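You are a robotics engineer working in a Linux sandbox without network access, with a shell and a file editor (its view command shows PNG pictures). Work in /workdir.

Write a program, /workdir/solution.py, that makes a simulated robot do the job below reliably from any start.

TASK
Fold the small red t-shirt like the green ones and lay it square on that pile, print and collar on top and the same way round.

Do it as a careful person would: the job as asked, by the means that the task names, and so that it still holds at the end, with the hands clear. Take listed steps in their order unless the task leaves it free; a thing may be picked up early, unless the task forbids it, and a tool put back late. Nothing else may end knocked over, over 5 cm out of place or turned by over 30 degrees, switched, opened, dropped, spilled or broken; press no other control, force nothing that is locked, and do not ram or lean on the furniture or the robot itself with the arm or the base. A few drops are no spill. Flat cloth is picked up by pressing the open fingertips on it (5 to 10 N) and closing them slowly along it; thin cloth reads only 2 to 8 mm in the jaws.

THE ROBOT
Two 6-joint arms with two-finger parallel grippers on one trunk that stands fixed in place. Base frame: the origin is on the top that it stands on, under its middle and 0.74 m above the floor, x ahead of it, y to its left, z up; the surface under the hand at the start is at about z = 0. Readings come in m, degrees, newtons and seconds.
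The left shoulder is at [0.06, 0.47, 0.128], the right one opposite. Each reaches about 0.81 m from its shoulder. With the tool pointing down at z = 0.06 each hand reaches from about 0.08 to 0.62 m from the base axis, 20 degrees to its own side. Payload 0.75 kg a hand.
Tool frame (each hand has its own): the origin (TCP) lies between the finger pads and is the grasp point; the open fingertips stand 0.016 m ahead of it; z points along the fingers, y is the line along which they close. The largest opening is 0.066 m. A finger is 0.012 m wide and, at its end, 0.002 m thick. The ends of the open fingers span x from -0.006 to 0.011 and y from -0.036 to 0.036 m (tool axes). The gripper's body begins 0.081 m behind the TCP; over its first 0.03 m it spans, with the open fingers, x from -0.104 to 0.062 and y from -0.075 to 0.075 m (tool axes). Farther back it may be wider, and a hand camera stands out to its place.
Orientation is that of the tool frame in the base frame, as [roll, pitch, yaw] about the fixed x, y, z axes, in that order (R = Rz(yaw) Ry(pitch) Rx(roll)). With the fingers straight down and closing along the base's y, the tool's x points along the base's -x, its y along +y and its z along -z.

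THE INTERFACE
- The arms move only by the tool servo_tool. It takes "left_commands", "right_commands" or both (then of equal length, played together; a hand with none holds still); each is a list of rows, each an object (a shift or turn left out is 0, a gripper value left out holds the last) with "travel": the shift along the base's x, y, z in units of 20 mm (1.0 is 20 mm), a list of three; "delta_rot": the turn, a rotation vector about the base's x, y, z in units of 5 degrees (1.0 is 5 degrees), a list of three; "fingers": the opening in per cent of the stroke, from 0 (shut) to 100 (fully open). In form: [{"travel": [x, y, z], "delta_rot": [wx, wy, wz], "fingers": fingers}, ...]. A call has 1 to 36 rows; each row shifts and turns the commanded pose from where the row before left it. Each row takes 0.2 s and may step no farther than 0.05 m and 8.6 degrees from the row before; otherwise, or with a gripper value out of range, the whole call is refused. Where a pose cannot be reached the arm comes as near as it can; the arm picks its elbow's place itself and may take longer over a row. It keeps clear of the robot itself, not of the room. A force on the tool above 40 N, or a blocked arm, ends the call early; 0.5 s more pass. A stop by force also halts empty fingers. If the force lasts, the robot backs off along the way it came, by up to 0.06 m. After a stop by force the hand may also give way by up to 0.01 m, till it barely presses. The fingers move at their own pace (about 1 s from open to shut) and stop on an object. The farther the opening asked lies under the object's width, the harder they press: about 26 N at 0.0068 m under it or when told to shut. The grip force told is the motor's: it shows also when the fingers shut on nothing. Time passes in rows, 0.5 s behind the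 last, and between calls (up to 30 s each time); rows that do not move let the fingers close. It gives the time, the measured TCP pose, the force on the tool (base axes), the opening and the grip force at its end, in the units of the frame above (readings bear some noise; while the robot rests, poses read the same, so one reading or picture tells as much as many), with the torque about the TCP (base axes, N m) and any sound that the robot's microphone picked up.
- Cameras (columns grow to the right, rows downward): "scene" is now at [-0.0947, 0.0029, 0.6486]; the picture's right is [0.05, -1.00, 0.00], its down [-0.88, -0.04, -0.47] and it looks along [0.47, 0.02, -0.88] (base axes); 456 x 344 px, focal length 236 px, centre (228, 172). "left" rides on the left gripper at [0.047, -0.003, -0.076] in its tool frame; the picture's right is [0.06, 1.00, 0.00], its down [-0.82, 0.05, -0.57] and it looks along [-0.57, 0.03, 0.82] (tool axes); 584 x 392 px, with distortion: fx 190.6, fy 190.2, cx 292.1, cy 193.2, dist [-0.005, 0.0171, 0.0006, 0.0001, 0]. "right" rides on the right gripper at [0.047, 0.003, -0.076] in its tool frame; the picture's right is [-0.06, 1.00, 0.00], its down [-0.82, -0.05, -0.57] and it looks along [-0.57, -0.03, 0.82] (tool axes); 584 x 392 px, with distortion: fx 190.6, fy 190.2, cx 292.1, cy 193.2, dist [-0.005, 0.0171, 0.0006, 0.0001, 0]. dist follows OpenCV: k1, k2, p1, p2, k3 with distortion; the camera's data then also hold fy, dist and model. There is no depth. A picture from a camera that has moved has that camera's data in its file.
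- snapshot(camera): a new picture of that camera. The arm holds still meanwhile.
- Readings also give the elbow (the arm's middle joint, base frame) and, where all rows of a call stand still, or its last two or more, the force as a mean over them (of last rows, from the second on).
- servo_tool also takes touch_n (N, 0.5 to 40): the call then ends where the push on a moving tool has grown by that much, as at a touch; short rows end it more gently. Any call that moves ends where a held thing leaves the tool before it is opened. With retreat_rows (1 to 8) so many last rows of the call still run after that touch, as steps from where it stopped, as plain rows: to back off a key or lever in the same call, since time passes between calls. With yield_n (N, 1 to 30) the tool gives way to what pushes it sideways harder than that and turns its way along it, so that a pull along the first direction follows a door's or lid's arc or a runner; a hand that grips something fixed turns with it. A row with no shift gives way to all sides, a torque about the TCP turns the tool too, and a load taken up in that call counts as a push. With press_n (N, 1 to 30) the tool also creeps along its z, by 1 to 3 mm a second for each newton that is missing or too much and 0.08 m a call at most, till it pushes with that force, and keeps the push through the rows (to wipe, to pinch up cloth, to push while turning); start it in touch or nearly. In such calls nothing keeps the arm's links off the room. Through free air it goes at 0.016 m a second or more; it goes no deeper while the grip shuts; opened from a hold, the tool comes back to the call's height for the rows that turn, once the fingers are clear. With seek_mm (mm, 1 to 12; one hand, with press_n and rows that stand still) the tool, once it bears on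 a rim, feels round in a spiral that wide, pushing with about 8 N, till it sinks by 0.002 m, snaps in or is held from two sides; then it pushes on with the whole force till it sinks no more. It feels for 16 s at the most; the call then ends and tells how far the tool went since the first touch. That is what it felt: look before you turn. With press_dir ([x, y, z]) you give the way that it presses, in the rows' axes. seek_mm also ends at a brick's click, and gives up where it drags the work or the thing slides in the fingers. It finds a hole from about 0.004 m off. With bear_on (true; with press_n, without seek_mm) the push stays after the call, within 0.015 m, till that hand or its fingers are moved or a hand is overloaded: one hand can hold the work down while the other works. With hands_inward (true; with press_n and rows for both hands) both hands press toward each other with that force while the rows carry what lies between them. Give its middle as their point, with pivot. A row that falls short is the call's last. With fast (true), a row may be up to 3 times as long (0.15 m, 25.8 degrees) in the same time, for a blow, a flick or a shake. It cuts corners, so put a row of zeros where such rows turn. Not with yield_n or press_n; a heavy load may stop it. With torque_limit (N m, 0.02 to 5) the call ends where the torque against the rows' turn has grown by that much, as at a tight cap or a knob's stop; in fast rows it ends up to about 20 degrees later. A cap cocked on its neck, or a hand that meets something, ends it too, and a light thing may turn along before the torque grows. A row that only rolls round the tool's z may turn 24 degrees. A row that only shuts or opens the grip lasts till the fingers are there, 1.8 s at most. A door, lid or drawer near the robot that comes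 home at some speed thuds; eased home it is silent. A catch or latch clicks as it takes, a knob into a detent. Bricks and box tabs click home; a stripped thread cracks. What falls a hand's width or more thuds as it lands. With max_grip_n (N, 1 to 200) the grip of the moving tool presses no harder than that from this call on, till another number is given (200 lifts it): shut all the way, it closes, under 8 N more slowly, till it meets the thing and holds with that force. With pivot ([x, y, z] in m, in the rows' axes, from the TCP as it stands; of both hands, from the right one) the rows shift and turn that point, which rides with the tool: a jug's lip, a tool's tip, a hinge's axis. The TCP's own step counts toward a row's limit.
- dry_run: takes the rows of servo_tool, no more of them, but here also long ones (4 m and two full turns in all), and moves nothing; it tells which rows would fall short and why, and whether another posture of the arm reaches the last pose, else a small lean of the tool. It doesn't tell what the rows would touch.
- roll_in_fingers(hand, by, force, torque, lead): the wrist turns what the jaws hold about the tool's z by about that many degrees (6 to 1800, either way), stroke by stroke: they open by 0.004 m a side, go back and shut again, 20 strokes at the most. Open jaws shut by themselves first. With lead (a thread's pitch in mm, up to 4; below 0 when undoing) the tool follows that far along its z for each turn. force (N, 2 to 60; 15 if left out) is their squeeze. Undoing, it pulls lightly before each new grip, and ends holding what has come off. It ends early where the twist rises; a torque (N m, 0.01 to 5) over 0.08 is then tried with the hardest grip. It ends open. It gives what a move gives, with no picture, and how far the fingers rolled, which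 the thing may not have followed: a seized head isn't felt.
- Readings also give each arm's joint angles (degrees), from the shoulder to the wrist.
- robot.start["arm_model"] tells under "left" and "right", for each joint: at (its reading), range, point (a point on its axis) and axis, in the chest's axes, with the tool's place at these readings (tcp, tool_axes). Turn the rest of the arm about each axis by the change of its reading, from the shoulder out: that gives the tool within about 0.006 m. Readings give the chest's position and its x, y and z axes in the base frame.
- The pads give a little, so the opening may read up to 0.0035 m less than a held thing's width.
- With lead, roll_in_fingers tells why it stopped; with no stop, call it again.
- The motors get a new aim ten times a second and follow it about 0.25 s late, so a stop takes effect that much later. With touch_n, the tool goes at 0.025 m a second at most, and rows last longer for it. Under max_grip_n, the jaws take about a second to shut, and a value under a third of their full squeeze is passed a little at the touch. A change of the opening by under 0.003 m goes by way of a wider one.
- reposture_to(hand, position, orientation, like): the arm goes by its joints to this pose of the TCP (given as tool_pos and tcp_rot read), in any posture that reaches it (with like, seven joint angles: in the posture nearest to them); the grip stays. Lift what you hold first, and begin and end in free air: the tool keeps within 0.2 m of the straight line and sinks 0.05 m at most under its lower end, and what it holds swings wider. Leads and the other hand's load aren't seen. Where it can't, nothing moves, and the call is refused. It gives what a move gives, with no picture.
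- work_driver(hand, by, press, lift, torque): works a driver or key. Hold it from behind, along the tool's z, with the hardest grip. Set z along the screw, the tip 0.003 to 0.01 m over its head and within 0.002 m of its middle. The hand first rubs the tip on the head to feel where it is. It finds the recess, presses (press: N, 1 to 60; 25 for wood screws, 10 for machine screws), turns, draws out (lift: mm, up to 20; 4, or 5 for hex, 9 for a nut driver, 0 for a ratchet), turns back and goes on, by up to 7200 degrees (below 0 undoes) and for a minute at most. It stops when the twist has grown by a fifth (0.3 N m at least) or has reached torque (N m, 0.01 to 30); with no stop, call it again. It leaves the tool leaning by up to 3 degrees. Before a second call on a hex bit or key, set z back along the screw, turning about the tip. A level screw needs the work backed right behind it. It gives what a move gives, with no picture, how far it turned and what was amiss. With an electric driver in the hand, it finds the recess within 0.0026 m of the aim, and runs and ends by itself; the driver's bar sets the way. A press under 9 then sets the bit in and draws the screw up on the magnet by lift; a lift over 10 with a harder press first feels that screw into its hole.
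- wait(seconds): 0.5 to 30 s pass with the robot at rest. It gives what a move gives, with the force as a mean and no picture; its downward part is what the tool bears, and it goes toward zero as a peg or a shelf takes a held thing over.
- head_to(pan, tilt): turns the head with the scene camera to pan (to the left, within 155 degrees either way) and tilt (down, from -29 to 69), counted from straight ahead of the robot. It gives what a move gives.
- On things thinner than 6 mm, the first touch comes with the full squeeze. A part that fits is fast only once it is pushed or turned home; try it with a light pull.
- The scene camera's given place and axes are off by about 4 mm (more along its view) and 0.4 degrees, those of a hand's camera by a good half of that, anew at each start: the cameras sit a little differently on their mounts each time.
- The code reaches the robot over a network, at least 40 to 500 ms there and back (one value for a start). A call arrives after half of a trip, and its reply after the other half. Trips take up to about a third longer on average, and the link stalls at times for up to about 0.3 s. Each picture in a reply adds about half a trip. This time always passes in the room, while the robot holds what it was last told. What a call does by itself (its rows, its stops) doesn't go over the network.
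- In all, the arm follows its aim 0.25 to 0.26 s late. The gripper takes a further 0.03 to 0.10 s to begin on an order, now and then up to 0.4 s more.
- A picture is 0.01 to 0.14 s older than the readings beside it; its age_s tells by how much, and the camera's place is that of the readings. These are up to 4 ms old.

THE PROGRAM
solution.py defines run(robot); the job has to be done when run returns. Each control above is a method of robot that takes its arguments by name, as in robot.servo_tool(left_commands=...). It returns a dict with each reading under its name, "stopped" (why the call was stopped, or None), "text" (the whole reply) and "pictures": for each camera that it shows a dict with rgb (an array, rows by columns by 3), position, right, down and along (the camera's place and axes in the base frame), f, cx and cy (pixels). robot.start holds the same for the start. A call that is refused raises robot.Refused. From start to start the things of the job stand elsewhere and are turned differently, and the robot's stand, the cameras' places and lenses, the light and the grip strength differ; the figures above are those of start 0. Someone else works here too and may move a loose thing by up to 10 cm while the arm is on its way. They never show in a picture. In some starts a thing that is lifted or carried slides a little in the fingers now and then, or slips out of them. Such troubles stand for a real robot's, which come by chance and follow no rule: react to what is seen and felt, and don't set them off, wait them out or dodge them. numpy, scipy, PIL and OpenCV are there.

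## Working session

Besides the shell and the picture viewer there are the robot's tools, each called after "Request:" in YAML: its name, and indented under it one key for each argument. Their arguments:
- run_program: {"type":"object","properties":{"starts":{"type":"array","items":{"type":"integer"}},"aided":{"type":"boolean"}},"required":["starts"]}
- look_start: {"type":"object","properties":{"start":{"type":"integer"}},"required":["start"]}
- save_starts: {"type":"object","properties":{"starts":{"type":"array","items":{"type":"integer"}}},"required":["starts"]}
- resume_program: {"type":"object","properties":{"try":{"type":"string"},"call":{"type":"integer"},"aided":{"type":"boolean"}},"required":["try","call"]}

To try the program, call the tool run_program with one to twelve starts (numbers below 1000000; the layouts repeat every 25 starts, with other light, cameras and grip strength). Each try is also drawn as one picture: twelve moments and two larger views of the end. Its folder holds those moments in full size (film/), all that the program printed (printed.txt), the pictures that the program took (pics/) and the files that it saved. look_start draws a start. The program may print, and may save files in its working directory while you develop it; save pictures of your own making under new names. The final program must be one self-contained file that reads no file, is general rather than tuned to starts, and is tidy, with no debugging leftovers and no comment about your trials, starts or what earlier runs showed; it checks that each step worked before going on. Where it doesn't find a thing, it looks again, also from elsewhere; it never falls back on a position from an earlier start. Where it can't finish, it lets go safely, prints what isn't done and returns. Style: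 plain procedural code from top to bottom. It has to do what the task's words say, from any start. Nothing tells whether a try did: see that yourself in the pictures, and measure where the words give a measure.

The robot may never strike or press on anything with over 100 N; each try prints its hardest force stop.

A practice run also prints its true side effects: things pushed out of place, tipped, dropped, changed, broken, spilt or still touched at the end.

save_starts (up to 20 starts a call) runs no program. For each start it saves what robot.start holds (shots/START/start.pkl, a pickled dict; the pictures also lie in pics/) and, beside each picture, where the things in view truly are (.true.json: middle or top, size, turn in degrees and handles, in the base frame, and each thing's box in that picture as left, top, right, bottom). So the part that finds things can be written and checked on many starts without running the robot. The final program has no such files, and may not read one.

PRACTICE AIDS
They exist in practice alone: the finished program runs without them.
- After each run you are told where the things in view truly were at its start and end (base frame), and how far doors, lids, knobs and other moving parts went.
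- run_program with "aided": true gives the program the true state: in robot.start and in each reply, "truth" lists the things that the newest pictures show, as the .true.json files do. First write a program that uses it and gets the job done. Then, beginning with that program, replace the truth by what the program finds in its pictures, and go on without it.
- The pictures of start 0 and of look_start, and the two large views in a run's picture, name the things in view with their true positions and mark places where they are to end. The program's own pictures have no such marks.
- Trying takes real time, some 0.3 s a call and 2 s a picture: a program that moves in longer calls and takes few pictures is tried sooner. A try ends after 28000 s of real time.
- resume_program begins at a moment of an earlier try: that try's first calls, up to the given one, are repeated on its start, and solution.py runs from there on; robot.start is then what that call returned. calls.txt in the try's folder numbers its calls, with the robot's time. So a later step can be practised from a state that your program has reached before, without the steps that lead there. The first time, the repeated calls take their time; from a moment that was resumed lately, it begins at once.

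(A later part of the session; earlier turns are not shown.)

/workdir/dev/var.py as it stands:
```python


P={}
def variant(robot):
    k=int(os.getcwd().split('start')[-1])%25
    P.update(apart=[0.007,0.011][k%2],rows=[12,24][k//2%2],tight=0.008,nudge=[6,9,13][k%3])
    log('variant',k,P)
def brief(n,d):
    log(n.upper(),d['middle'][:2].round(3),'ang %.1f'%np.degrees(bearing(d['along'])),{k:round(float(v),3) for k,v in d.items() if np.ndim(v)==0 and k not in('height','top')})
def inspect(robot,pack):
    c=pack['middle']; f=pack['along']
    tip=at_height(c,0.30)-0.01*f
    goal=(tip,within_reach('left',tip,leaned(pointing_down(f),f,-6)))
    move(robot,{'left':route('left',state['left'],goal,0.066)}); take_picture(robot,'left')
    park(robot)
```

```bash
cd /workdir && cat final.sh build.sh; cat dev/main.py
```

```text
grep -v '# DEV$' dev/main.py > solution.py; python3 -m py_compile solution.py && echo built
awk 'length>120{print "LONG",NR}' solution.py; grep -nE '\b(log|brief|inspect|variant)\(|DEV|open\(' solution.py; python3 -m pyflakes solution.py 2>&1 | head; wc -l solution.py; date
cat dev/main.py dev/var.py dev/dbg.py > solution.py; python3 -m py_compile solution.py && echo built; date
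"""Fold the red t-shirt like the green ones and lay it on their pile.

The spread shirt is turned sideways, its sides are folded in and its collar is folded over onto its hem. The
folded shirt is then slid up to the pile, drawn onto it by one corner and squared up.

Lengths are in metres, forces in newtons, leans of the tool in degrees and all other angles in radians.
"""
import cv2
import numpy as np
from scipy.ndimage import map_coordinates
from scipy.optimize import least_squares
from scipy.spatial.transform import Rotation

SIDE = {"left": 1, "right": -1}
HAND = {1: "left", -1: "right"}
UP = np.array([0.0, 0.0, 1.0])

STROKE = 0.066                 # the fingers' largest opening
TIP = 0.016                    # the fingertips stand this far ahead of the TCP
WRIST = 0.216                  # from the fingertips back to the wrist's middle
ARM = 0.606                    # from the shoulder to the wrist, stretched out

PINCH_FORCE = 9                # push on the cloth while the fingers close
CLOTH = 0.0016                 # the least opening of fingers that have a hold of cloth
RETRY_LEANS = (0, 3, -2, 5, 1)  # added to the fingers' lean at each attempt of a pinch
RESERVE = 0.023                # a sleeve's fold is first aimed this far short, and then finished by sight
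SPREAD = 0.007                 # the shirt widens by about this much as it is folded in half
PILE_TOP = 0.042               # height of the pile of two folded shirts
TOW_BEARING = np.radians(143.5)  # from a folded shirt's collar round to its corner at the left end of the fold
NEAT = 0.025                   # how far size and edges may differ from the pile's

WOOD = np.array([1.16, 1.0, 0.77])  # red, green and blue of the table in neutral light
CELL = 0.002                   # cell size of the top view of the table
MAP = np.stack(np.broadcast_arrays(*np.ogrid[0:0.85:CELL, -0.6:0.95:CELL], 0.0), axis=-1)

state = {}                     # the last readings, the last look at the scene and each hand's commanded pose


# ---------------------------------------------------------------- geometry

def unit(vector):
    return vector / max(np.linalg.norm(vector), 1e-9)


def at_height(point, z):
    return np.array([point[0], point[1], z])


def heading(angle):
    return np.array([np.cos(angle), np.sin(angle), 0.0])


def bearing(vector):
    return np.arctan2(vector[1], vector[0])


def angle_between(first, second):
    return np.arctan2(np.cross(first, second)[2], first @ second)


def yawed(angle):
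    return Rotation.from_rotvec(angle * UP)


def steps(count):
    return np.linspace(0, 1, count + 1)[1:]


def shifted(points, pivot, shift):
    """Points after a slide over the table; `shift` is x, y and a turn about the pivot."""
    return pivot + at_height(shift, 0) + yawed(shift[2]).apply(points - pivot)


def pointing_down(facing):
    """Fingers down, closing across `facing`, with the hand's camera looking along it."""
    return Rotation.from_matrix(np.column_stack([-facing, np.cross(UP, facing), -UP]))


def leaned(turn, toward, degrees):
    """Swing the fingertips toward a level direction."""
    return Rotation.from_rotvec(np.cross(toward, UP) * np.radians(degrees)) * turn


def outward_of(hand, point):
    return unit(at_height(point - state["shoulder"][hand], 0))


def reachable(hand, tip, turn):
    """Whether the arm takes this pose with both its elbow and its wrist well short of straight."""
    fingers = turn.apply(UP)
    arm = tip - WRIST * fingers - state["shoulder"][hand]
    stretch = np.linalg.norm(arm)
    if not 0.17 < stretch < ARM - 0.02:
        return False
    forearm_slope = np.arccos(stretch / ARM) - np.arcsin(arm[2] / stretch)
    return fingers @ (np.sin(forearm_slope) * unit(at_height(arm, 0)) + np.cos(forearm_slope) * UP) < -0.2


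def within_reach(hand, tip, turn, toward=None):
    """Lean the tool, along its arm's direction unless told another, as little as the arm needs."""
    if toward is None:
        toward = outward_of(hand, tip)
    for degrees in sorted(range(-60, 61), key=abs):
        if reachable(hand, tip, leaned(turn, toward, degrees)):
            return leaned(turn, toward, degrees)
    raise RuntimeError("the shirt is out of reach")


def wrist_roll(hand, tip, turn):
    """The tool's turn about the vertical, counted from the arm's own direction, and its lean."""
    lean = Rotation.align_vectors([turn.apply(UP)], [-UP])[0]
    return angle_between(outward_of(hand, tip), (lean.inv() * turn).apply([-1, 0, 0])), lean.as_rotvec()


def route(hand, start, goal, width):
    """Waypoints along a straight line that turn the wrist the way round that it can go."""
    roll_a, lean_a = wrist_roll(hand, *start[:2])
    roll_b, lean_b = wrist_roll(hand, *goal[:2])
    path = []
    for t in steps(8):
        tip = start[0] + t * (goal[0] - start[0])
        facing = yawed(roll_a + t * (roll_b - roll_a)).apply(outward_of(hand, tip))
        turn = Rotation.from_rotvec(lean_a + t * (lean_b - lean_a)) * pointing_down(facing)
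        path.append((tip, within_reach(hand, tip, turn), width))
    return path


# ---------------------------------------------------------------- moving

def measured(hand):
    """Fingertip position and tool orientation, as the motors read them."""
    turn = Rotation.from_euler("xyz", state["reading"][hand + "_tcp_rot"], degrees=True)
    return np.array(state["reading"][hand + "_tool_pos"]) + TIP * turn.apply(UP), turn


def opening(hand):
    return state["reading"][hand + "_width"]


def move(robot, paths, step=0.045, rest=0, **options):
    """Take the hands together through their lists of (fingertip, orientation, opening). Tells if they arrived."""
    rows = {hand: [] for hand in paths}
    for goals in zip(*paths.values()):
        shifts, spins = {}, {}
        for hand, (tip, turn, _) in zip(paths, goals):
            last_tip, last_turn = state[hand]
            shifts[hand] = tip - last_tip - TIP * (turn.apply(UP) - last_turn.apply(UP))
            spins[hand] = (turn * last_turn.inv()).as_rotvec(degrees=True)
            state[hand] = (tip, turn)
        count = 1 + int(max(max(np.linalg.norm(shifts[hand]) / step, np.linalg.norm(spins[hand]) / 8.4)
                            for hand in paths))
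        for hand, (_, _, width) in zip(paths, goals):
            row = {"travel": (shifts[hand] / count / 0.02).tolist(), "delta_rot": (spins[hand] / count / 5).tolist()}
            if width is not None:
                row["fingers"] = float(np.clip(100 * width / STROKE, 0, 100))
            rows[hand] += [row] * count
    for hand in paths:
        rows[hand] += [{}] * rest
    for first in range(0, max(map(len, rows.values())), 36):
        commands = {hand + "_commands": rows[hand][first:first + 36] for hand in paths}
        state["reading"] = robot.servo_tool(**commands, **options)
        if state["reading"]["stopped"]:
            break
    if state["reading"]["stopped"] or any(np.linalg.norm(measured(hand)[0] - state[hand][0]) > 0.04 for hand in paths):
        state.update({hand: measured(hand) for hand in paths})
        return False
    return True


def park(robot):
    """Raise the hands and take them to the sides, out of the scene camera's way, with the elbows up."""
    paths = {}
    for hand, side in SIDE.items():
        tip, turn = state[hand]
        above = at_height(tip, max(tip[2], 0.13))
        aside = np.array([0.38, side * 0.42, 0.30])
        paths[hand] = [(above, within_reach(hand, above, turn), None)]
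        paths[hand] += route(hand, paths[hand][0], (aside, pointing_down(heading(0))), None)
    move(robot, paths)
    for hand in SIDE:
        tip, turn, _ = paths[hand][-1]
        try:
            state["reading"] = robot.reposture_to(hand=hand, position=(tip - TIP * turn.apply(UP)).tolist(),
                                                  orientation=turn.as_euler("xyz", degrees=True).tolist(),
                                                  like=[10, 0, 0, 80, 0, 105, 10])
            state[hand] = measured(hand) if state["reading"]["stopped"] else (tip, turn)
        except robot.Refused:
            print("The", hand, "arm keeps its posture.")


def travel(robot, goals, widths):
    """Take the hands through free air to poses over the cloth."""
    paths = {}
    for hand, (tip, turn) in goals.items():
        paths[hand] = route(hand, state[hand], (at_height(tip, max(tip[2], 0.13)), turn), widths[hand])
        paths[hand].append((tip, within_reach(hand, tip, turn), None))
    return move(robot, paths)


def bear_down(robot, hands, force):
    """Command the hands lower till each presses with about this force. The farther out, the softer the arm."""
    for _ in range(12):
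        paths = {}
        for hand in hands:
            tip, turn = state[hand]
            missing = force - state["reading"][hand + "_contact_force"][2]
            softness = np.sum((tip - state["shoulder"][hand])[:2] ** 2) / 330
            if missing > 0.25 * force:
                paths[hand] = [(tip - np.clip(missing * softness, 0.001, 0.005) * UP, turn, None)]
        if not paths:
            return
        move(robot, paths)


def press(robot, goals, force):
    """Set the fingertips down on the cloth and press."""
    paths = {}
    for hand, (tip, turn) in goals.items():
        lowest = np.abs(turn.as_matrix()[2, :2]) @ (0.008, opening(hand) / 2 + 0.002)
        paths[hand] = [(tip + (lowest + gap) * UP, turn, None) for gap in (0.02, 0.001)]
    move(robot, paths, step=0.015)
    bear_down(robot, goals, force)


def let_go(robot, hands, width=0.03):
    """Open about the lower finger, then draw the fingers out along themselves."""
    paths = {}
    for hand in hands:
        tip, turn = state[hand]
        raised = tip + abs(turn.apply([0, 1, 0])[2]) * width / 2 * UP
        paths[hand] = [(tip + t * (raised - tip), turn, t * width) for t in (0.4, 0.8, 1, 1)]
        for back in (0.015, 0.035, 0.06):
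            point = raised - back * turn.apply(UP)
            paths[hand].append((point, within_reach(hand, point, turn), None))
    move(robot, paths)


def set_down(robot, hand):
    """Lower the hand till it touches what lies under it, and let go."""
    tip, turn = state[hand]
    if tip[2] > 0.03:
        move(robot, {hand: [(at_height(tip, 0.02), turn, None)]}, step=0.005, touch_n=6)
    let_go(robot, [hand])


# ---------------------------------------------------------------- seeing

def take_picture(robot, camera):
    """A new picture, with its colour cast taken out by the wood of the table."""
    picture = robot.snapshot(camera=camera)["pictures"][camera]
    rgb = picture["rgb"].astype(np.float32)
    smooth = cv2.blur(rgb, (5, 5))
    r, g, b = cv2.split(smooth)
    wood = smooth[(r > 1.25 * b) & (r < 1.5 * g) & (g > 60)]
    if len(wood) > 2000:
        rgb *= WOOD / np.median(wood / wood[:, 1:2], axis=0)
    return dict(picture, rgb=rgb)


def redness(picture):
    """Above zero where the picture shows red cloth."""
    r, g, b = cv2.split(cv2.GaussianBlur(picture["rgb"], (0, 0), 0.6))
    return (r - 2 * g + np.minimum(b, g)) / (r + 15) - 0.2


def greenness(picture):
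    """Above zero where the picture shows green cloth."""
    r, g, b = cv2.split(cv2.GaussianBlur(picture["rgb"], (0, 0), 0.6))
    return (g - np.maximum(r, 1.08 * b)) / (g + 15) - 0.01


def woodiness(picture):
    """Above zero where the picture shows the bare table."""
    r, g, b = cv2.split(cv2.GaussianBlur(picture["rgb"], (0, 0), 0.8))
    warm = (r > 1.15 * b) & (r > g) & (redness(picture) < 0)
    bright = g > 0.5 * np.percentile(np.append(g[warm], 100), 80)
    return (warm & bright & (np.abs(b / (r + 1) * WOOD[0] / WOOD[2] - 1) < 0.27)).astype(np.float32) - 0.5


def cleaned(mask, size):
    return cv2.morphologyEx(mask.astype(np.uint8), cv2.MORPH_OPEN, np.ones((size, size)))


def bridged(mask, size):
    return cv2.morphologyEx(mask, cv2.MORPH_CLOSE, np.ones((size, size)))


def widened(mask, size):
    return cv2.dilate(mask, np.ones((size, size)))


def pixels_of(picture, points):
    """Where points of the base frame show in a picture of the scene camera."""
    offset = points - picture["position"]
    depth = np.maximum(offset @ picture["along"], 1e-3)
    return np.stack([picture["cx"] + picture["f"] * (offset @ picture["right"]) / depth,
                     picture["cy"] + picture["f"] * (offset @ picture["down"]) / depth], axis=-1)


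def rays_of(picture, pixels):
    lens = np.array([[picture["f"], 0, picture["cx"]], [0, picture.get("fy", picture["f"]), picture["cy"]], [0, 0, 1]])
    flat = cv2.undistortPoints(np.array(pixels, float).reshape(-1, 1, 2), lens,
                               np.array(picture.get("dist", np.zeros(5)), float))[:, 0]
    return flat[:, :1] * picture["right"] + flat[:, 1:] * picture["down"] + picture["along"]


def on_plane(eye, rays, height):
    return eye + rays * (height - eye[2]) / np.minimum(rays[:, 2:], -0.1)


def from_above(picture, score, height):
    """Where a score of the scene picture is positive, drawn on the level plane at that height."""
    pixels = pixels_of(picture, MAP + height * UP).astype(np.float32)
    return (cv2.remap(score, pixels, None, cv2.INTER_LINEAR, borderValue=-1) > 0).astype(np.uint8)


def largest_blot(mask):
    contours = cv2.findContours(cleaned(mask, 3), cv2.RETR_EXTERNAL, cv2.CHAIN_APPROX_NONE)[0]
    return max(contours, key=cv2.contourArea, default=None)


def patch_of(mask, height):
    """The largest blot of a top view: its middle, its outline and a map of distances to that outline."""
    contour = largest_blot(mask)
    if contour is None or cv2.contourArea(contour) * CELL ** 2 < 0.012:
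        return None
    mask = cv2.drawContours(np.zeros_like(mask), [contour], 0, 1, -1)
    outside = cv2.distanceTransform(1 - mask, cv2.DIST_L2, 5)
    inside = cv2.distanceTransform(mask, cv2.DIST_L2, 5)
    distance = cv2.GaussianBlur(np.where(mask, 0.5 - inside, outside - 0.5) * CELL, (0, 0), 1.2)
    return {"middle": MAP[mask > 0].mean(axis=0), "outline": MAP[contour[:, 0, 1], contour[:, 0, 0]],
            "distance": distance, "height": height}


def distance_to(patch, points):
    """Distance from a patch's outline: below zero inside it."""
    cells = (points - MAP[0, 0])[:, :2].T / CELL
    return map_coordinates(patch["distance"], cells, order=1, mode="nearest", output=float)


def edge_along(patch, start, direction):
    """Where a line from a point inside a patch leaves it."""
    line = start + np.outer(np.arange(0, 0.5, 0.001), direction)
    inside = np.flatnonzero(distance_to(patch, line) < 0)
    if len(inside) == 0:
< truncated lines 349-697 >
...ifted(crease, crease, shift)
            fold = seen[(np.abs(seen @ out - 0.02) < 0.05) & (np.abs(seen @ shirt["along"]) < 0.08)]
            if len(fold) >= 5:
                beyond = np.percentile(fold @ out, 95)
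            log("SHORT", hand, round(1000 * beyond, 1), len(fold), round(1000 * np.median(fold @ out), 1))  # DEV
        if beyond > allowed:
            tip = state[hand][0] - min(2 * beyond, 0.06) * out
            move(robot, {hand: [(tip, within_reach(hand, tip, state[hand][1]), None)]}, step=0.012)


# ---------------------------------------------------------------- folding

def sideways_shift(shirt):
    """The slide that lays the spread shirt across the table where there is room, and the side its collar goes to."""
    room = room_around(state["scene"])
    choices = []
    for side in (1, -1):
        for offset in np.arange(0.0, 0.125, 0.01):
            shift = at_height(np.array([0.34, side * offset, 0]) - shirt["middle"],
                              angle_between(shirt["along"], heading(side * 1.62)))
            gap = min(distance_to(room, shifted(shirt["outline"], shirt["middle"], part)).min()
                      for part in (0.4 * shift, 0.7 * shift, shift, shift - [0.075, 0, 0]))
            cost = -10 * min(gap, 0.03) + 0.3 * np.linalg.norm(shift[:2]) + 0.05 * abs(shift[2]) + abs(offset - 0.05)
            choices.append((cost, shift, side))
    return min(choices, key=lambda choice: choice[0])[1:]


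def lay_sideways(robot):
    """Turn the spread shirt so that one hand has its collar end and the other its hem."""
    for _ in range(7):
        shirt = spread_shirt(find_shirt(robot, 0.002))
        shift, side = sideways_shift(shirt)
        log("sideways", side, shift.round(3))  # DEV
        if np.all(np.abs(shift) < (0.025, 0.04, 0.14)):
            brief("flat", shirt)  # DEV
            return shirt
        up, out = shirt["length"] * shirt["along"], side * 0.245 * shirt["span"] * shirt["across"]
        spots = {HAND[side]: shirt["hem"] + 0.79 * up + out, HAND[-side]: shirt["hem"] + 0.1 * up - out}
        slide(robot, spots, shirt["middle"], shift)
    raise RuntimeError("the shirt does not slide into place")


def fold_side(robot, shirt, side, width, place):
    """Fold one side in to leave a strip of the given width, with one hand at the cuff and the other at the hem."""
    arc = {"rise": 0.7, "end_height": 0.019, "trail": 38, "tip_in": 0, "swivel": 1}
    collar_side = 1 if shirt["along"][1] > 0 else -1
    cuff_hand, hem_hand = HAND[collar_side], HAND[-collar_side]
    retries = list(RETRY_LEANS)
    for _ in range(9):
        hem, along, out = shirt["hem"], shirt["along"], side * shirt["across"]
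        middle = hem + shirt["length"] / 2 * along
        sleeve = shirt["outline"][(shirt["outline"] - middle) @ along > 0] - hem
        chest = hem + (np.mean(sleeve[sleeve @ out > (sleeve @ out).max() - 0.006] @ along) - 0.005) * along
        edges = {cuff_hand: edge_along(shirt, chest, out), hem_hand: edge_along(shirt, hem + 0.025 * along, out)}
        log("SIDE", [int(1000 * (edge - hem) @ out) for edge in edges.values()], middle.round(3), round(np.degrees(bearing(along)), 1))  # DEV
        other_side = np.mean([(hem - edge_along(shirt, middle + end * along, -out)) @ out for end in (-0.18, -0.09)])
        crease = width - other_side + 0.003 if other_side < 0.7 * width else width / 2 + 0.007
        grips = {hand: grip_at(edge, out, outward_of(hand, edge + 0.15 * out))
                 for hand, edge in edges.items() if (edge - hem) @ out > crease + 0.028}
        if not grips:
            return shirt
        if np.linalg.norm((place - middle) * [1, 0.5, 0]) > 0.03:
            spots = {HAND[end * collar_side]: middle + (0.36 * end * shirt["length"] - 0.015) * along
                     for end in (1, -1)}
            slide(robot, spots, middle, place - middle)
            shirt = follow_shirt(robot, shirt, -out)
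        elif retries:
            errors = pinch(robot, shirt, grips, 0.012, np.add((7, 2.5), retries.pop(0)))
            if errors:
                drift = {cuff_hand: 2 * (width / 2 + RESERVE - crease) * out + 0.01 * UP}
                held = fold_over(robot, shirt, grips, errors, middle + crease * out, out, arc, drift)
                if held and cuff_hand in grips:
                    draw_in(robot, shirt, cuff_hand, chest + (width / 2 + 0.002) * out, out)
                let_go(robot, grips)
            shirt = follow_shirt(robot, shirt, out)
    raise RuntimeError("a side of the shirt does not stay folded in")


def shoulder_grips(strip):
    """Where the hands take the shoulders of the strip, whose collar points at the robot."""
    left = -strip["across"]
    grips = {}
    for hand, side in SIDE.items():
        reach = strip["outline"] @ (0.5 * strip["along"] + 0.87 * side * left)
        corner = strip["outline"][reach > reach.max() - 0.003].mean(axis=0)
        out = yawed(-side * 0.38).apply(strip["along"])
        grips[hand] = grip_at(edge_along(strip, corner - 0.013 * side * left - 0.05 * out, out), out, side * left)
    return grips


def fold_end(robot, along, length):
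    """Turn the strip's collar toward the robot and fold it over onto the hem. Gives the way that it then points."""
    arc = {"rise": 0.57, "end_height": 0.026, "trail": 20, "tip_in": 10, "swivel": 1.6}
    retries = list(RETRY_LEANS)
    for _ in range(10):
        strip = rectangle(find_shirt(robot, 0.005), along)
        brief("strip", strip)  # DEV
        middle, along = strip["middle"], strip["along"]
        if strip["length"] < 1.3 * length:
            return -along
        shift = at_height(np.array([0.365, 0, 0]) - middle, angle_between(along, heading(np.pi)))
        if np.any(np.abs(shift) > (0.025, 0.035, 0.14)):
            collar_side = 1 if along[1] > 0 else -1
            spots = {HAND[end * collar_side]: middle + end * (strip["length"] / 2 - 0.04) * along for end in (1, -1)}
            along = slide(robot, spots, middle, shift).apply(along)
            log("along", round(np.degrees(bearing(along))))  # DEV
        elif retries:
            grips = shoulder_grips(strip)
            splay = max(0, 280 * (0.14 - (grips["right"][0] - grips["left"][0]) @ strip["across"]))
            errors = pinch(robot, strip, grips, 0.014, np.add((8, 3), retries.pop(0)), splay)
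            if errors:
                drift = {"left": -0.002 * along, "right": 0.002 * along + 0.017 * strip["across"]}
                crease = middle - (max(length - strip["length"] / 2, -0.013) + 0.037) * along
                fold_over(robot, strip, grips, errors, crease, along, arc, drift)
                [take_picture(robot, camera) for camera in ("scene", "left", "right")]  # DEV
                slack = {hand: state[hand][0] + 0.008 * side * strip["across"] for hand, side in SIDE.items()}
                move(robot, {hand: [(tip, state[hand][1], None)] for hand, tip in slack.items()})
                let_go(robot, grips)
    raise RuntimeError("the shirt does not stay folded in half")


# ---------------------------------------------------------------- stacking

def leading_corner(pack):
    """The folded shirt's corner at the left end of its fold, and the direction from its middle to there."""
    out = unit(pack["width"] * pack["across"] - pack["length"] * pack["along"])
    return edge_along(pack, pack["middle"], out), out


def shift_onto(pack, pile):
    """The slide that would lay the folded shirt square on the pile."""
    return at_height(pile["middle"] - pack["middle"], angle_between(pack["along"], pile["along"]))


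def edge_error(pack, pile):
    """About how far the folded shirt's edges lie from the pile's through its being shifted and turned."""
    shift = shift_onto(pack, pile)
    return max(abs(shift @ pile["along"]), abs(shift @ pile["across"])) + 0.08 * abs(shift[2])


def tow(robot, pack, pile):
    """Pinch a corner of the folded shirt and draw it along its diagonal onto the pile, steering by sight."""
    corner, out = leading_corner(pack)
    grip = grip_at(corner, out, outward_of("left", corner + 0.15 * out))
    errors = pinch(robot, pack, {"left": grip}, 0.011, (15, 7), locate=corner_error, hover=0.04)
    if errors is None:
        return
    error = errors["left"] + pack["base"] * UP
    held = at_height(measured("left")[0] + error, 0)
    end = shifted(held, pack["middle"], shift_onto(pack, pile))
    ahead = yawed(TOW_BEARING).apply(pile["along"])
    aside = np.cross(UP, ahead)
    run_up = np.clip(np.linalg.norm(end - held), 0.01, 0.27)
    entry = end - run_up * ahead
    upright = yawed(angle_between(out, ahead)) * pointing_down(grip[2])

    def draw(points):
        path = []
        for point in points:
            to_go = min(1, np.linalg.norm(end - point) / 0.27)
            tip = at_height(point, PILE_TOP + 0.013 + min(0.05, 0.12 * to_go)) - error
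            path.append((tip, within_reach("left", tip, leaned(upright, -ahead, 10 * (1 - to_go))), None))
        return move(robot, {"left": path}, step=0.025)

    going = not follow_pile(take_picture(robot, "scene"), pile) and draw([(held + entry) / 2, entry])
    steer = 0
    for to_go in (0.21, 0.165, 0.12, 0.075):
        if going and run_up > to_go + 0.02:
            going = draw([end - to_go * ahead + steer * aside])
            picture, height = take_picture(robot, "scene"), PILE_TOP + 0.016 - 0.18 * to_go
            seen = footprint(picture, redness(picture), height, height)
            if seen:
                log("mid", round((seen["middle"] - pile["middle"]) @ aside, 3), round(steer, 3))  # DEV
                steer = np.clip(steer - 2 * (seen["middle"] - pile["middle"]) @ aside, -0.035, 0.035)
    if going and run_up > 0.06:
        going = draw([end - 0.035 * ahead + 0.2 * steer * aside])
    for part in (0.7, 1):
        seen = going and folded_shirt(take_picture(robot, "scene"), pile["along"], PILE_TOP)
        if seen:
            here, gap = at_height(state["left"][0] + error, 0), shift_onto(seen, pile)
            log("gap", round(gap @ ahead, 3), round(gap @ aside, 3), round(np.degrees(gap[2]), 1))  # DEV
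            steer = np.clip(0.6 * gap @ aside + 0.1 * gap[2], -0.012, 0.012)
            end = here + np.clip(gap @ ahead, 0, 0.07) * ahead + steer * aside
            going = draw([here + part * (end - here)])
    if going:
        let_go(robot, ["left"], 0.035)
    else:
        log("tow stopped")  # DEV
        set_down(robot, "left")


def staging(pile):
    """Where the folded shirt waits on the table, off the pile's far right corner, and which way it points."""
    for swing in np.arange(0, -1, -0.02):
        middle = pile["middle"] + yawed(swing).apply(0.265 * pile["along"] - 0.22 * pile["across"])
        if middle[0] < 0.6:
            break
    return {"middle": middle, "along": yawed(swing).apply(pile["along"])}


def stack(robot, along):
    """Bring the folded shirt onto the pile and square it up. Gives the two as they were last seen."""
    pile = find_pile(robot)
    nudges = 2
    for attempt in range(1, 16):
        pack = find_folded(robot, along, PILE_TOP)
        follow_pile(state["scene"], pile)
        shift = shift_onto(pack, pile)
        if np.linalg.norm(shift[:2]) <= 0.24: brief("end", pack); log("off", shift.round(3), round(edge_error(pack, pile), 3)); inspect(robot, pack)  # DEV
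        if np.linalg.norm(shift[:2]) > 0.24:
            pack, pile = find_folded(robot, along, 0), find_pile(robot)
            brief("pack", pack); brief("pile", pile)  # DEV
            shift = shift_onto(pack, staging(pile))
            if np.linalg.norm(shift[:2]) > 0.025 or abs(shift[2]) > 0.08 * attempt:
                turn = slide(robot, {"left": pack["middle"] + 0.006 * UP}, pack["middle"], shift, STROKE, 8)
                along = turn.apply(pack["along"])
                log("along", round(np.degrees(bearing(along))))  # DEV
            else:
                tow(robot, pack, pile)
                along = unit(pack["along"] + pile["along"])
        elif shift @ leading_corner(pack)[1] > 0.03:
            tow(robot, pack, pile)
        elif edge_error(pack, pile) > 0.9 * NEAT and nudges:
            nudges -= 1
            with_slack = at_height(shift[:2] + 0.01 * unit(shift[:2]), 1.5 * shift[2])
            slide(robot, {"left": at_height(pack["middle"], pack["height"])}, pack["middle"], with_slack, STROKE, 13)
        else:
            return pack, pile
    raise RuntimeError("the folded shirt does not come onto the pile")


def flaws_of(pack, pile):
    """What the last picture shows to be amiss with the shirt on the pile."""
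    printed = print_on(state["scene"], redness(state["scene"]), pack, pack["height"])
    log("print", printed is not None and ((printed - pack["middle"]) @ pile["along"]).round(3))  # DEV
    checks = {"its edges are off the pile's": edge_error(pack, pile) > NEAT,
              "its length differs from the pile's": abs(pack["length"] - pile["length"]) > NEAT,
              "its print does not show at the fold": printed is None or (printed - pack["middle"]) @ pile["along"] > 0}
    return [flaw for flaw, found in checks.items() if found]


# ---------------------------------------------------------------- the job

def give_up(robot):
    """Put down what the hands hold and take them clear."""
    state.update({hand: measured(hand) for hand in SIDE})
    try:
        for hand in SIDE:
            if state["reading"][hand + "_finger_force"] > 1:
                set_down(robot, hand)
        park(robot)
    except (RuntimeError, robot.Refused):
        rows = [{"fingers": 60}] + [{"travel": [0, 0, 1]}] * 5
        robot.servo_tool(left_commands=rows, right_commands=rows)


def run(robot):
    state["reading"] = robot.start
    state["shoulder"] = {hand: np.add(robot.start["chest position"], robot.start["arm_model"][hand]["point"][1])
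                         for hand in SIDE}
    state.update({hand: measured(hand) for hand in SIDE})
    variant(robot)  # DEV
    to_do = ["folding the sides in", "folding the shirt in half", "laying it on the pile"]
    try:
        park(robot)
        pile = find_pile(robot)
        brief("pile", pile)  # DEV

        shirt = lay_sideways(robot)
        near = -1 if shirt["across"][0] > 0 else 1
        aside = (shirt["hem"] + shirt["length"] / 2 * shirt["along"])[1]
        shirt = fold_side(robot, shirt, near, pile["width"] - SPREAD, np.array([0.34, aside, 0]))
        shirt = fold_side(robot, shirt, -near, pile["width"] - SPREAD, np.array([0.27, aside, 0]))
        to_do.pop(0)

        along = fold_end(robot, shirt["along"], pile["length"])
        to_do.pop(0)

        flaws = flaws_of(*stack(robot, along))
        print("The shirt lies folded on the pile" + "".join(", but " + flaw for flaw in flaws) + ".")
    except Exception as trouble:
        import traceback; log(traceback.format_exc())  # DEV
        print("Not done: {} ({}).".format(", ".join(to_do), trouble))
        give_up(robot)
```

View /workdir/pics/m.png

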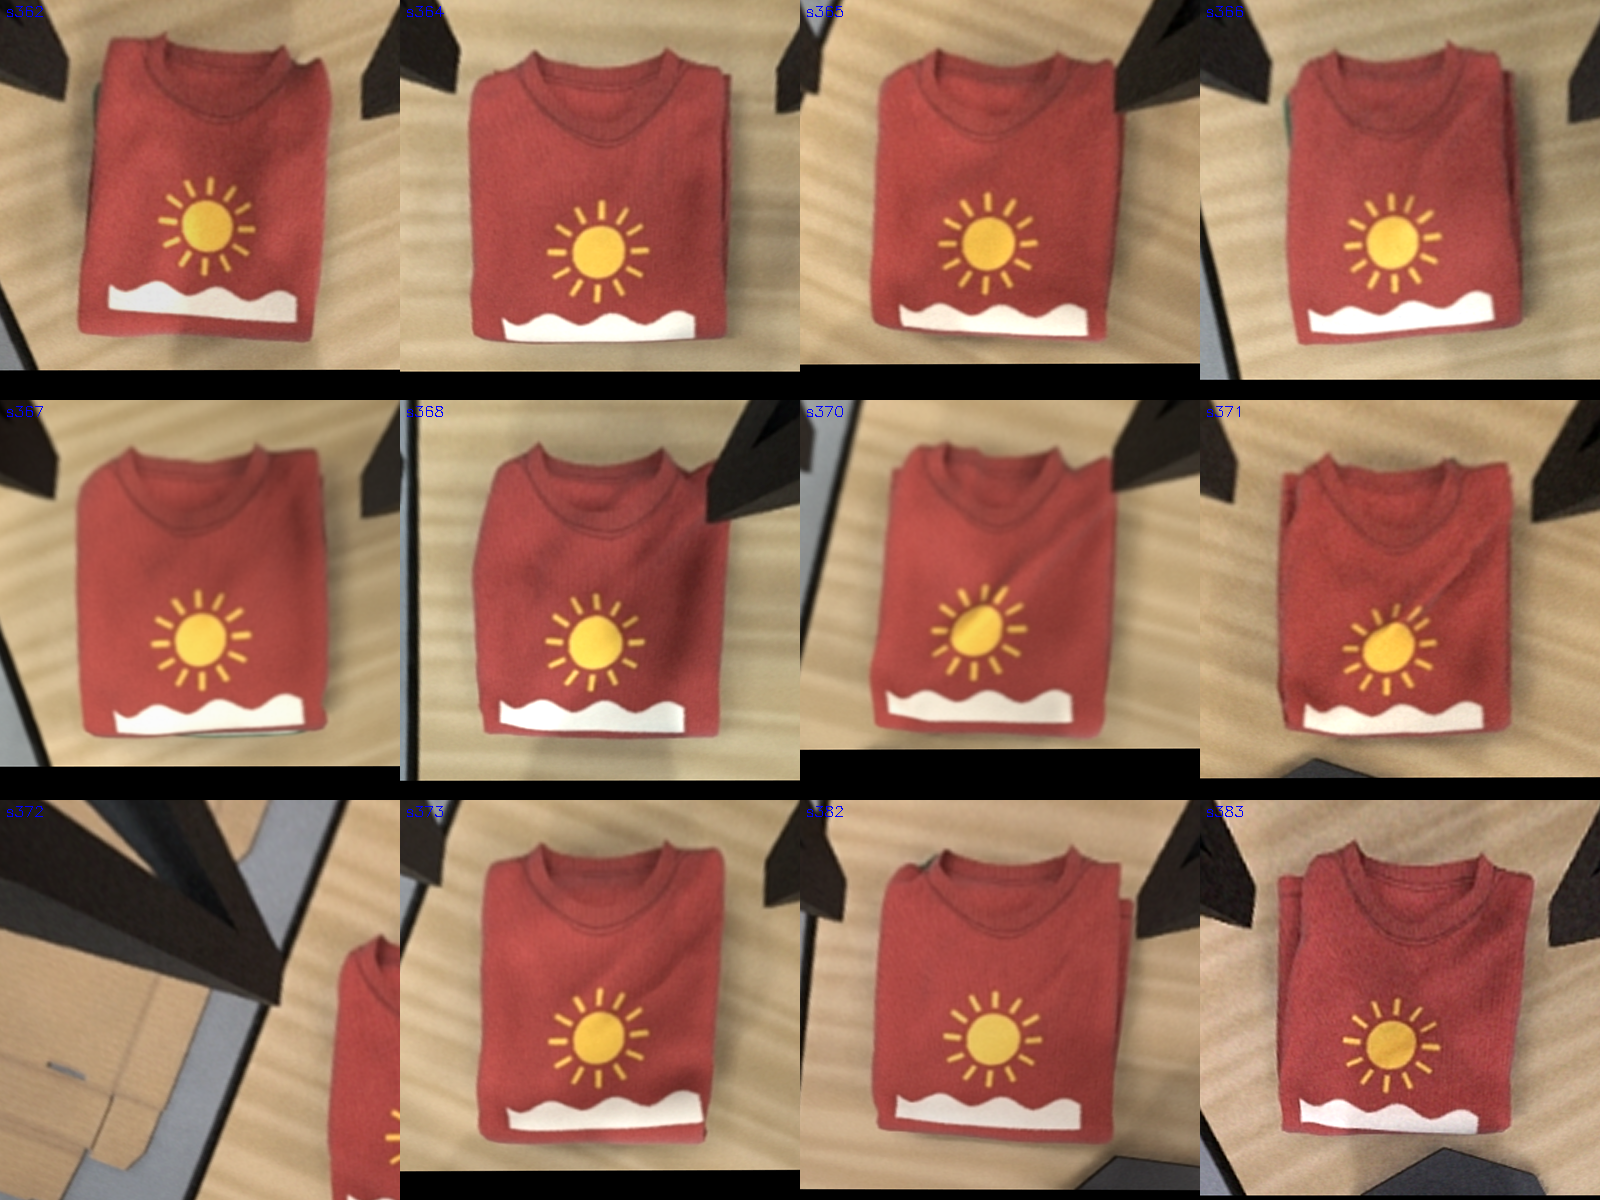

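```bash
cd /workdir && sed -n 345,700p dev/main.py
```

```text
    if len(inside) == 0:
        raise RuntimeError("the shirt does not lie as expected")
    return at_height(line[inside[-1]], patch["height"])


def footprint(picture, score, bottom, top):
    """The plan of a folded shirt with its print: what its silhouettes at its bottom and its top have in common."""
    common = np.ones(MAP.shape[:2], np.uint8)
    for height in (bottom, top):
        contour = largest_blot(bridged(cleaned(from_above(picture, score, height), 3), 23))
        if contour is None:
            return None
        common &= cv2.fillConvexPoly(np.zeros_like(common), cv2.convexHull(contour), 1)
    return patch_of(common, (bottom + top) / 2)


def rectangle(patch, roughly):
    """A patch with the middle, axes and size of a folded shirt whose collar lies roughly in the given direction."""
    rim = patch["outline"] - patch["middle"]
    angles = bearing(roughly) + np.radians(np.arange(-45, 45))
    angle = min(angles, key=lambda a: np.ptp(rim @ heading(a)) * np.ptp(rim @ heading(a + np.pi / 2)))
    for _ in range(2):
        u, v = rim @ heading(angle), rim @ heading(angle + np.pi / 2)
        sides = [(np.abs(u) < 0.33 * np.ptp(u)) & (sign * v > 0) for sign in (1, -1)]
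        angle += np.mean([np.polyfit(u[side], v[side], 1)[0] for side in sides])
    along, across = heading(angle), heading(angle + np.pi / 2)
    left, right = (np.mean(rim[side] @ across) for side in sides)
    low, high = np.percentile(rim @ along, [4, 99.5])
    return dict(patch, middle=patch["middle"] + (low + high) / 2 * along + (left + right) / 2 * across,
                along=along, across=across, length=high - low + CELL, width=left - right + CELL)


def print_on(picture, score, patch, height):
    """The middle of the print on a folded shirt, or None if no print shows."""
    printed = from_above(picture, -score, height) & (patch["distance"] < -0.008)
    return MAP[printed > 0].mean(axis=0) if printed.sum() >= 50 else None


def green_pile(picture):
    """The pile's rectangle; its collar is at the end away from the print."""
    score = greenness(picture)
    patch = footprint(picture, score, 0.2 * PILE_TOP, 0.85 * PILE_TOP)
    printed = patch and print_on(picture, score, patch, PILE_TOP)
    if printed is None:
        return None
    silhouette = from_above(picture, score, patch["height"]) & (patch["distance"] < 0.04)
    return dict(rectangle(patch, patch["middle"] - printed), silhouette=silhouette)


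def follow_pile(picture, pile):
    """Bring the pile's place up to date, though most of it may be hidden. Tells if it has been moved."""
    green = from_above(picture, greenness(picture), pile["height"])
    nearby = np.linalg.norm(MAP - pile["middle"], axis=-1) < 0.26
    log("pile strays", np.sum(nearby & (cleaned(green, 7) > widened(pile["silhouette"], 9))))  # DEV
    if np.sum(nearby & (cleaned(green, 7) > widened(pile["silhouette"], 9))) < 300:
        return False
    evidence = green - from_above(picture, woodiness(picture), pile["height"]).astype(np.float32)
    fit = cv2.matchTemplate(np.pad(evidence, 60), pile["silhouette"].astype(np.float32), cv2.TM_CCORR)
    cells = np.subtract(np.unravel_index(fit.argmax(), fit.shape), 60)
    pile["middle"] = pile["middle"] + at_height(CELL * cells, 0)
    pile["silhouette"] = np.roll(pile["silhouette"], cells, (0, 1))
    return True


def folded_shirt(picture, roughly, base):
    """The rectangle of the folded red shirt, taken to lie on a surface of the given height."""
    patch = footprint(picture, redness(picture), base + 0.004, base + 0.016)
    return patch and dict(rectangle(patch, roughly), base=base)


def spread_shirt(patch):
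    """A patch with the axes, hem and length of the spread shirt, found from its mirror symmetry."""
    middle = patch["middle"]
    rim = patch["outline"] - middle

    def asymmetry(angle):
        across = np.cross(UP, heading(angle))
        return np.abs(distance_to(patch, middle + rim - 2 * np.outer(rim @ across, across))).mean()

    along = heading(min(np.radians(np.arange(-90, 90, 0.5)), key=asymmetry))
    across = np.cross(UP, along)
    if rim[np.argmax(np.abs(rim @ across))] @ along < 0:
        along, across = -along, -across
    u, v = rim @ along, rim @ across
    hem = np.median(u[(u < 0) & (np.abs(v) < 0.5 * v.max())]) - CELL / 2
    return dict(patch, hem=middle + hem * along, along=along, across=across, length=u.max() - hem, span=np.ptp(v))


def search(robot, what, finder):
    """Look for a thing with the hands out of the way, turning the head till all of it shows."""
    if any(state[hand][0][2] < 0.27 for hand in SIDE):
        park(robot)
    for pan, tilt in ((12, 55), (-15, 55), (38, 50), (5, 40), (12, 68)):
        if np.abs(np.subtract(state["reading"]["head pan, tilt"], (pan, tilt))).max() > 2:
            state["reading"] = robot.head_to(pan=pan, tilt=tilt)
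        state["scene"] = picture = take_picture(robot, "scene")
        found = finder(picture)
        if found is not None:
            pixels = pixels_of(picture, found["outline"] + found["height"] * UP)
            if (pixels > 6).all() and (pixels < np.array(picture["rgb"].shape[1::-1]) - 7).all():
                return found
    raise RuntimeError(what + " is not in view")


def find_shirt(robot, height):
    return search(robot, "the red shirt",
                  lambda picture: patch_of(from_above(picture, redness(picture), height), height))


def find_folded(robot, roughly, base):
    return search(robot, "the red shirt", lambda picture: folded_shirt(picture, roughly, base))


def find_pile(robot):
    return search(robot, "the green pile", green_pile)


def shirt_has_moved(robot):
    """Whether the shirt shows where it did not at the last search. Other red things do not count."""
    before, now = (cleaned(redness(picture) > 0, 3) for picture in (state["scene"], take_picture(robot, "scene")))
    blots = cv2.connectedComponents(widened(before | now, 5))[1]
    shirt = blots == np.bincount(blots[before > 0]).argmax()
    log("shirt strays", round(np.sum(shirt & (now > widened(before, 5))) / before[shirt].sum(), 3))  # DEV
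    return np.sum(shirt & (now > widened(before, 5))) > 0.03 * before[shirt].sum()


def room_around(picture):
    """A map of distances to whatever is neither bare table nor the red shirt."""
    r, g, b = cv2.split(cv2.GaussianBlur(picture["rgb"], (0, 0), 0.8))
    free = bridged(from_above(picture, np.minimum(r - 1.15 * b, r - g), 0), 9)
    return {"distance": CELL * cv2.distanceTransform(free, cv2.DIST_L2, 5)}


def rim_rays(picture):
    """Sight lines to the places where red cloth borders on the bare table."""
    score = redness(picture)
    red = cleaned(score > 0, 3)
    other = cleaned((woodiness(picture) < 0) & (red == 0), 2)
    other[[0, -1]] = other[:, [0, -1]] = 1
    rim = (red & widened(1 - red, 3)) > widened(other, 7)
    slope = np.stack(np.gradient(score), axis=-1)[rim]
    refined = np.argwhere(rim) - np.clip(slope * (score[rim] / ((slope ** 2).sum(axis=1) + 1e-6))[:, None], -1, 1)
    return rays_of(picture, refined[::1 + len(refined) // 400, ::-1]) if len(refined) >= 30 else None


def outline_error(robot, hand, patch, spot):
    """How far the hand truly is from its reading: match the shirt's outline in its camera to the scene's."""
    picture = take_picture(robot, hand)
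    rays = rim_rays(picture)
    if rays is None:
        return None
    tip = measured(hand)[0]

    def rim(error):
        spin = Rotation.from_rotvec(error[3:])
        eye = tip + error[:3] + spin.apply(picture["position"] - tip)
        points = on_plane(eye, spin.apply(rays), patch["height"])
        return points, 0.002 + 0.05 * ((points - eye) @ picture["along"]) ** 2

    def misfit(error):
        points, blur = rim(error)
        terms = distance_to(patch, points) / blur
        return np.concatenate([terms / (1 + terms ** 2) ** 0.3, error[:3] / 0.004, error[3:] / 0.02])

    error = least_squares(misfit, np.zeros(6), x_scale=[0.005] * 3 + [0.03] * 3, max_nfev=30).x
    points, blur = rim(error)
    misses = np.abs(distance_to(patch, points))
    log("hand_error", hand, np.round(error[:3] * 1000, 1), np.round(np.degrees(error[3:]), 1), np.mean(misses < 2 * blur).round(2))  # DEV
    if np.mean(misses < 2 * blur) < 0.55 or np.linalg.norm(error[:3]) > 0.045:
        return None
    near = points[(np.linalg.norm(points - spot, axis=1) < 0.05) & (misses < 0.015)]
    local = least_squares(lambda shift: np.append(distance_to(patch, near + at_height(shift, 0)), shift), [0.0, 0.0],
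                          x_scale=0.005, max_nfev=10).x
    return at_height(error[:2] + local, 0), Rotation.from_rotvec(error[3:])


def corner_error(robot, hand, patch, spot):
    """How far the hand truly is from its reading, judged by where its camera sees a corner of the folded shirt."""
    picture = take_picture(robot, hand)
    red = cleaned(redness(picture) > 0, 5)
    if not red.any():
        return None
    seen = on_plane(picture["position"], rays_of(picture, np.argwhere(red)[:, ::-1]), patch["height"])
    out = unit(at_height(spot - patch["middle"], 0))
    corners = []
    for points in (patch["outline"], seen):
        points = points[np.linalg.norm((points - spot)[:, :2], axis=1) < 0.08]
        if len(points) < 10:
            return None
        reach = points @ out
        flanks = points[reach > reach.max() - 0.016] @ np.cross(UP, out)
        corners.append(reach.max() * out + (flanks.min() + flanks.max()) / 2 * np.cross(UP, out))
    log("corner_error", np.round((corners[0] - corners[1]) * 1000, 1))  # DEV
    if np.linalg.norm(corners[0] - corners[1]) > 0.045:
        return None
    return corners[0] - corners[1], Rotation.identity()


def track(picture, patch, pivot, out, guess):
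    """How the part of the shirt that stays on the table, inside the pivot, has slid since `patch` was seen."""
    rays = rim_rays(picture)
    if rays is None:
        return guess
    seen = on_plane(picture["position"], rays, patch["height"])
    seen = seen[(seen - shifted(pivot, pivot, guess)) @ yawed(guess[2]).apply(out) < -0.02]

    def misfit(shift, scale):
        terms = distance_to(patch, pivot + yawed(-shift[2]).apply(seen - pivot - at_height(shift, 0))) / scale
        return np.concatenate([terms / (1 + terms ** 2) ** 0.4, (shift - guess) / [0.02, 0.02, 0.05]])

    shift = guess
    for scale in (0.02, 0.006, 0.002):
        shift = least_squares(misfit, shift, args=(scale,), x_scale=[0.01, 0.01, 0.05], max_nfev=20).x
    log("track", np.round(guess, 3), np.round(shift, 3), len(seen), np.mean(np.abs(misfit(shift, 0.002)) < 1).round(2))  # DEV
    return shift


def follow_shirt(robot, shirt, out):
    """Look again, and bring the shirt's axes up to date from the side that lies opposite `out`."""
    patch = find_shirt(robot, 0.003)
    guess = sum(((patch["outline"] @ axis).min() - (shirt["outline"] @ axis).min()) * axis
                for axis in (out, shirt["along"]))
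    pivot = shirt["hem"] + shirt["length"] / 2 * shirt["along"] + 0.07 * out
    shift = track(state["scene"], shirt, pivot, out, guess)
    return {**shirt, **patch, "hem": shifted(shirt["hem"], pivot, shift),
            "along": yawed(shift[2]).apply(shirt["along"]), "across": yawed(shift[2]).apply(shirt["across"])}


# ---------------------------------------------------------------- handling the cloth

def slide(robot, spots, pivot, shift, width=0.008, force=6):
    """Slide and turn the shirt with fingertips pressed on it at the given spots. Gives the turn that was made."""
    count = 2 + int((np.linalg.norm(shift[:2]) + 0.22 * abs(shift[2])) / 0.025)
    between = np.mean(list(spots.values()), axis=0)
    paths = {}
    for hand, spot in spots.items():
        facing = bearing(outward_of(hand, pivot + at_height(shift, 0) / 2)) - shift[2] / 2
        paths[hand] = []
        for t in np.linspace(0, 1, count + 1):
            point = shifted(spot + 0.025 * min(1, 3 * t) * (spot - between), pivot, t * shift)
            turn = pointing_down(heading(facing + t * shift[2]))
            paths[hand].append((point, within_reach(hand, point + 0.02 * outward_of(hand, point), turn)))
    above = {hand: (path[0][0] + 0.035 * UP, path[0][1]) for hand, path in paths.items()}
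    if not travel(robot, above, dict.fromkeys(spots, width)) or shirt_has_moved(robot):
        return yawed(0)
    press(robot, {hand: path[0] for hand, path in paths.items()}, force)
    for hand, path in paths.items():
        paths[hand] = [(at_height(point, state[hand][0][2]), turn, None) for point, turn in path[1:]]
    move(robot, paths, press_n=force - 1, press_dir=[0, 0, -1])
    log("SLID")  # DEV
    move(robot, {hand: [(state[hand][0] + 0.06 * UP, state[hand][1], None)] for hand in spots}, step=0.025)
    return yawed(np.mean([(state[hand][1] * above[hand][1].inv()).as_rotvec()[2] for hand in spots]))


def grip_at(edge, out, toward):
    """A place on the shirt's edge, the way out of the cloth there, and the way along it that the hand faces."""
    return edge, out, np.cross(UP, out) * np.sign(np.cross(UP, out) @ toward)


def close_on_cloth(robot, grips, widths, leans):
    """Shut the pressed fingers slowly, easing their lean so that the inner one stays down on the cloth."""
    turns = {hand: state[hand][1] for hand in grips}
    closed = 0
    for _ in range(3):
        paths = {hand: [] for hand in grips}
        for hand, (_, out, _) in grips.items():
            sink = widths[hand] / 2 * np.radians(leans[0] - 2)
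            for t in steps(8)[int(8 * closed):]:
                tip = state[hand][0] - sink * ((1 - closed) ** 2 - (1 - t) ** 2) * UP
                turn = leaned(turns[hand], out, (leans[0] - leans[1]) * min(1, 1.6 * t))
                paths[hand].append((tip, turn, (1 - t) * widths[hand]))
        if move(robot, paths, rest=2):
            return
        closed = np.clip(min(1 - opening(hand) / widths[hand] for hand in grips), 0, 0.9)
        bear_down(robot, grips, PINCH_FORCE)


def pinch(robot, patch, grips, depth, leans, splay=0, locate=outline_error, hover=0.07):
    """Pinch up the shirt's edge at each hand's place, with one finger `depth` inside it and the other outside.

    `leans` is the fingers' lean toward the cloth before and after they close; `splay` leans two wrists apart.
    Gives how far each hand truly is from its reading, or None if a hand got no hold.
    """
    goals, above, widths, errors = {}, {}, {}, {}
    for hand, (edge, out, facing) in grips.items():
        rim = [(edge_along(patch, edge - 0.06 * out + aside * facing, out) - edge) @ out
               for aside in (-0.007, 0, 0.006)]
        widths[hand] = min(0.06, 2 * (np.ptp(rim) + depth + 0.007))
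        tip = edge + (max(rim) + 0.007 - widths[hand] / 2) * out
        turn = within_reach(hand, tip, leaned(leaned(pointing_down(facing), -facing, splay), -out, leans[0]), facing)
        goals[hand] = (tip, turn)
        above[hand] = (tip - hover * turn.apply(UP) + 0.002 * splay * facing, turn)
    if not travel(robot, above, widths) or shirt_has_moved(robot):
        return None
    for hand, (tip, turn) in goals.items():
        found = locate(robot, hand, patch, grips[hand][0])
        if found is None:
            return None
        errors[hand], twist = found
        goals[hand] = (tip - errors[hand], within_reach(hand, tip - errors[hand], twist.inv() * turn, grips[hand][2]))
    press(robot, goals, PINCH_FORCE)
    if leans[0] == 8: [take_picture(robot, hand) for hand in grips]  # DEV
    close_on_cloth(robot, grips, widths, leans)
    log("PINCH", [round(opening(hand) * 1000, 1) for hand in grips], "of", [int(widths[hand] * 1000) for hand in grips], round(splay, 1))  # DEV
    if all(opening(hand) >= CLOTH for hand in grips):
        return {hand: at_height(errors[hand], 0.001 - measured(hand)[0][2]) for hand in grips}
    move(robot, {hand: [(state[hand][0] + rise * UP, state[hand][1], part * widths[hand])
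                        for rise, part in ((0.004, 0.3), (0.008, 0.7), (0.02, 1), (0.05, 1))] for hand in grips})
    return None


def fold_over(robot, patch, grips, errors, crease, out, arc, drift):
    """Carry the pinched edge in an arc over the crease and set it down. Tells if the hands kept their hold.

    If one loses it on the way, the edge is laid down on the side of the crease that is nearer.
    """
    shift = track(take_picture(robot, "scene"), patch, crease, out, 0.005 * out)
    crease, out = shifted(crease, crease, shift), yawed(shift[2]).apply(out)
    paths = {}
    for hand, error in errors.items():
        tip, turn = measured(hand)[0] + error, state[hand][1]
        radius = (tip - crease) @ out
        log("radius", round(radius, 3))  # DEV
        foot = at_height(tip - radius * out, 0) - error
        facing = grip_at(tip, out, grips[hand][2])[2]
        swivel = arc["swivel"] * angle_between(grips[hand][1], out)
        tip_in = arc["tip_in"] + max(0, np.degrees(np.arcsin((yawed(swivel) * turn).apply(UP) @ facing)) - 4)
        paths[hand] = []
        for t in steps(14):
            point = foot + radius * np.cos(t * np.pi) * out + min(1, 1.5 * t) * drift.get(hand, 0)
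            point[2] += np.hypot(arc["end_height"] * min(1, 2 * t), arc["rise"] * radius * np.sin(t * np.pi))
            pose = leaned(leaned(yawed(t * swivel) * turn, facing, -t * tip_in), out, t * arc["trail"])
            paths[hand].append((point, within_reach(hand, point, pose), None))
    if move(robot, paths):
        return True
    log("HELD False", [round(opening(hand) * 1000, 1) for hand in paths])  # DEV
    done = min(np.argmin([np.linalg.norm(goal[0] - state[hand][0]) for goal in path]) for hand, path in paths.items())
    move(robot, {hand: path[done:] if done > 8 else path[done::-1] for hand, path in paths.items()})
    return False


def draw_in(robot, shirt, hand, crease, out):
    """Look how far the fold stands out beyond a point of the crease, and draw the held edge on till it is in line."""
    for allowed in (0, 0.007):
        picture = take_picture(robot, "scene")
        rays = rim_rays(picture)
        beyond = 0 if allowed else 0.5 * RESERVE
        if rays is not None:
            shift = track(picture, shirt, crease, out, 0.005 * out)
            seen = on_plane(picture["position"], rays, 0.008) - shifted(crease, crease, shift)
            fold = seen[(np.abs(seen @ out - 0.02) < 0.05) & (np.abs(seen @ shirt["along"]) < 0.08)]
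            if len(fold) >= 5:
                beyond = np.percentile(fold @ out, 95)
            log("SHORT", hand, round(1000 * beyond, 1), len(fold), round(1000 * np.median(fold @ out), 1))  # DEV
        if beyond > allowed:
            tip = state[hand][0] - min(2 * beyond, 0.06) * out
```

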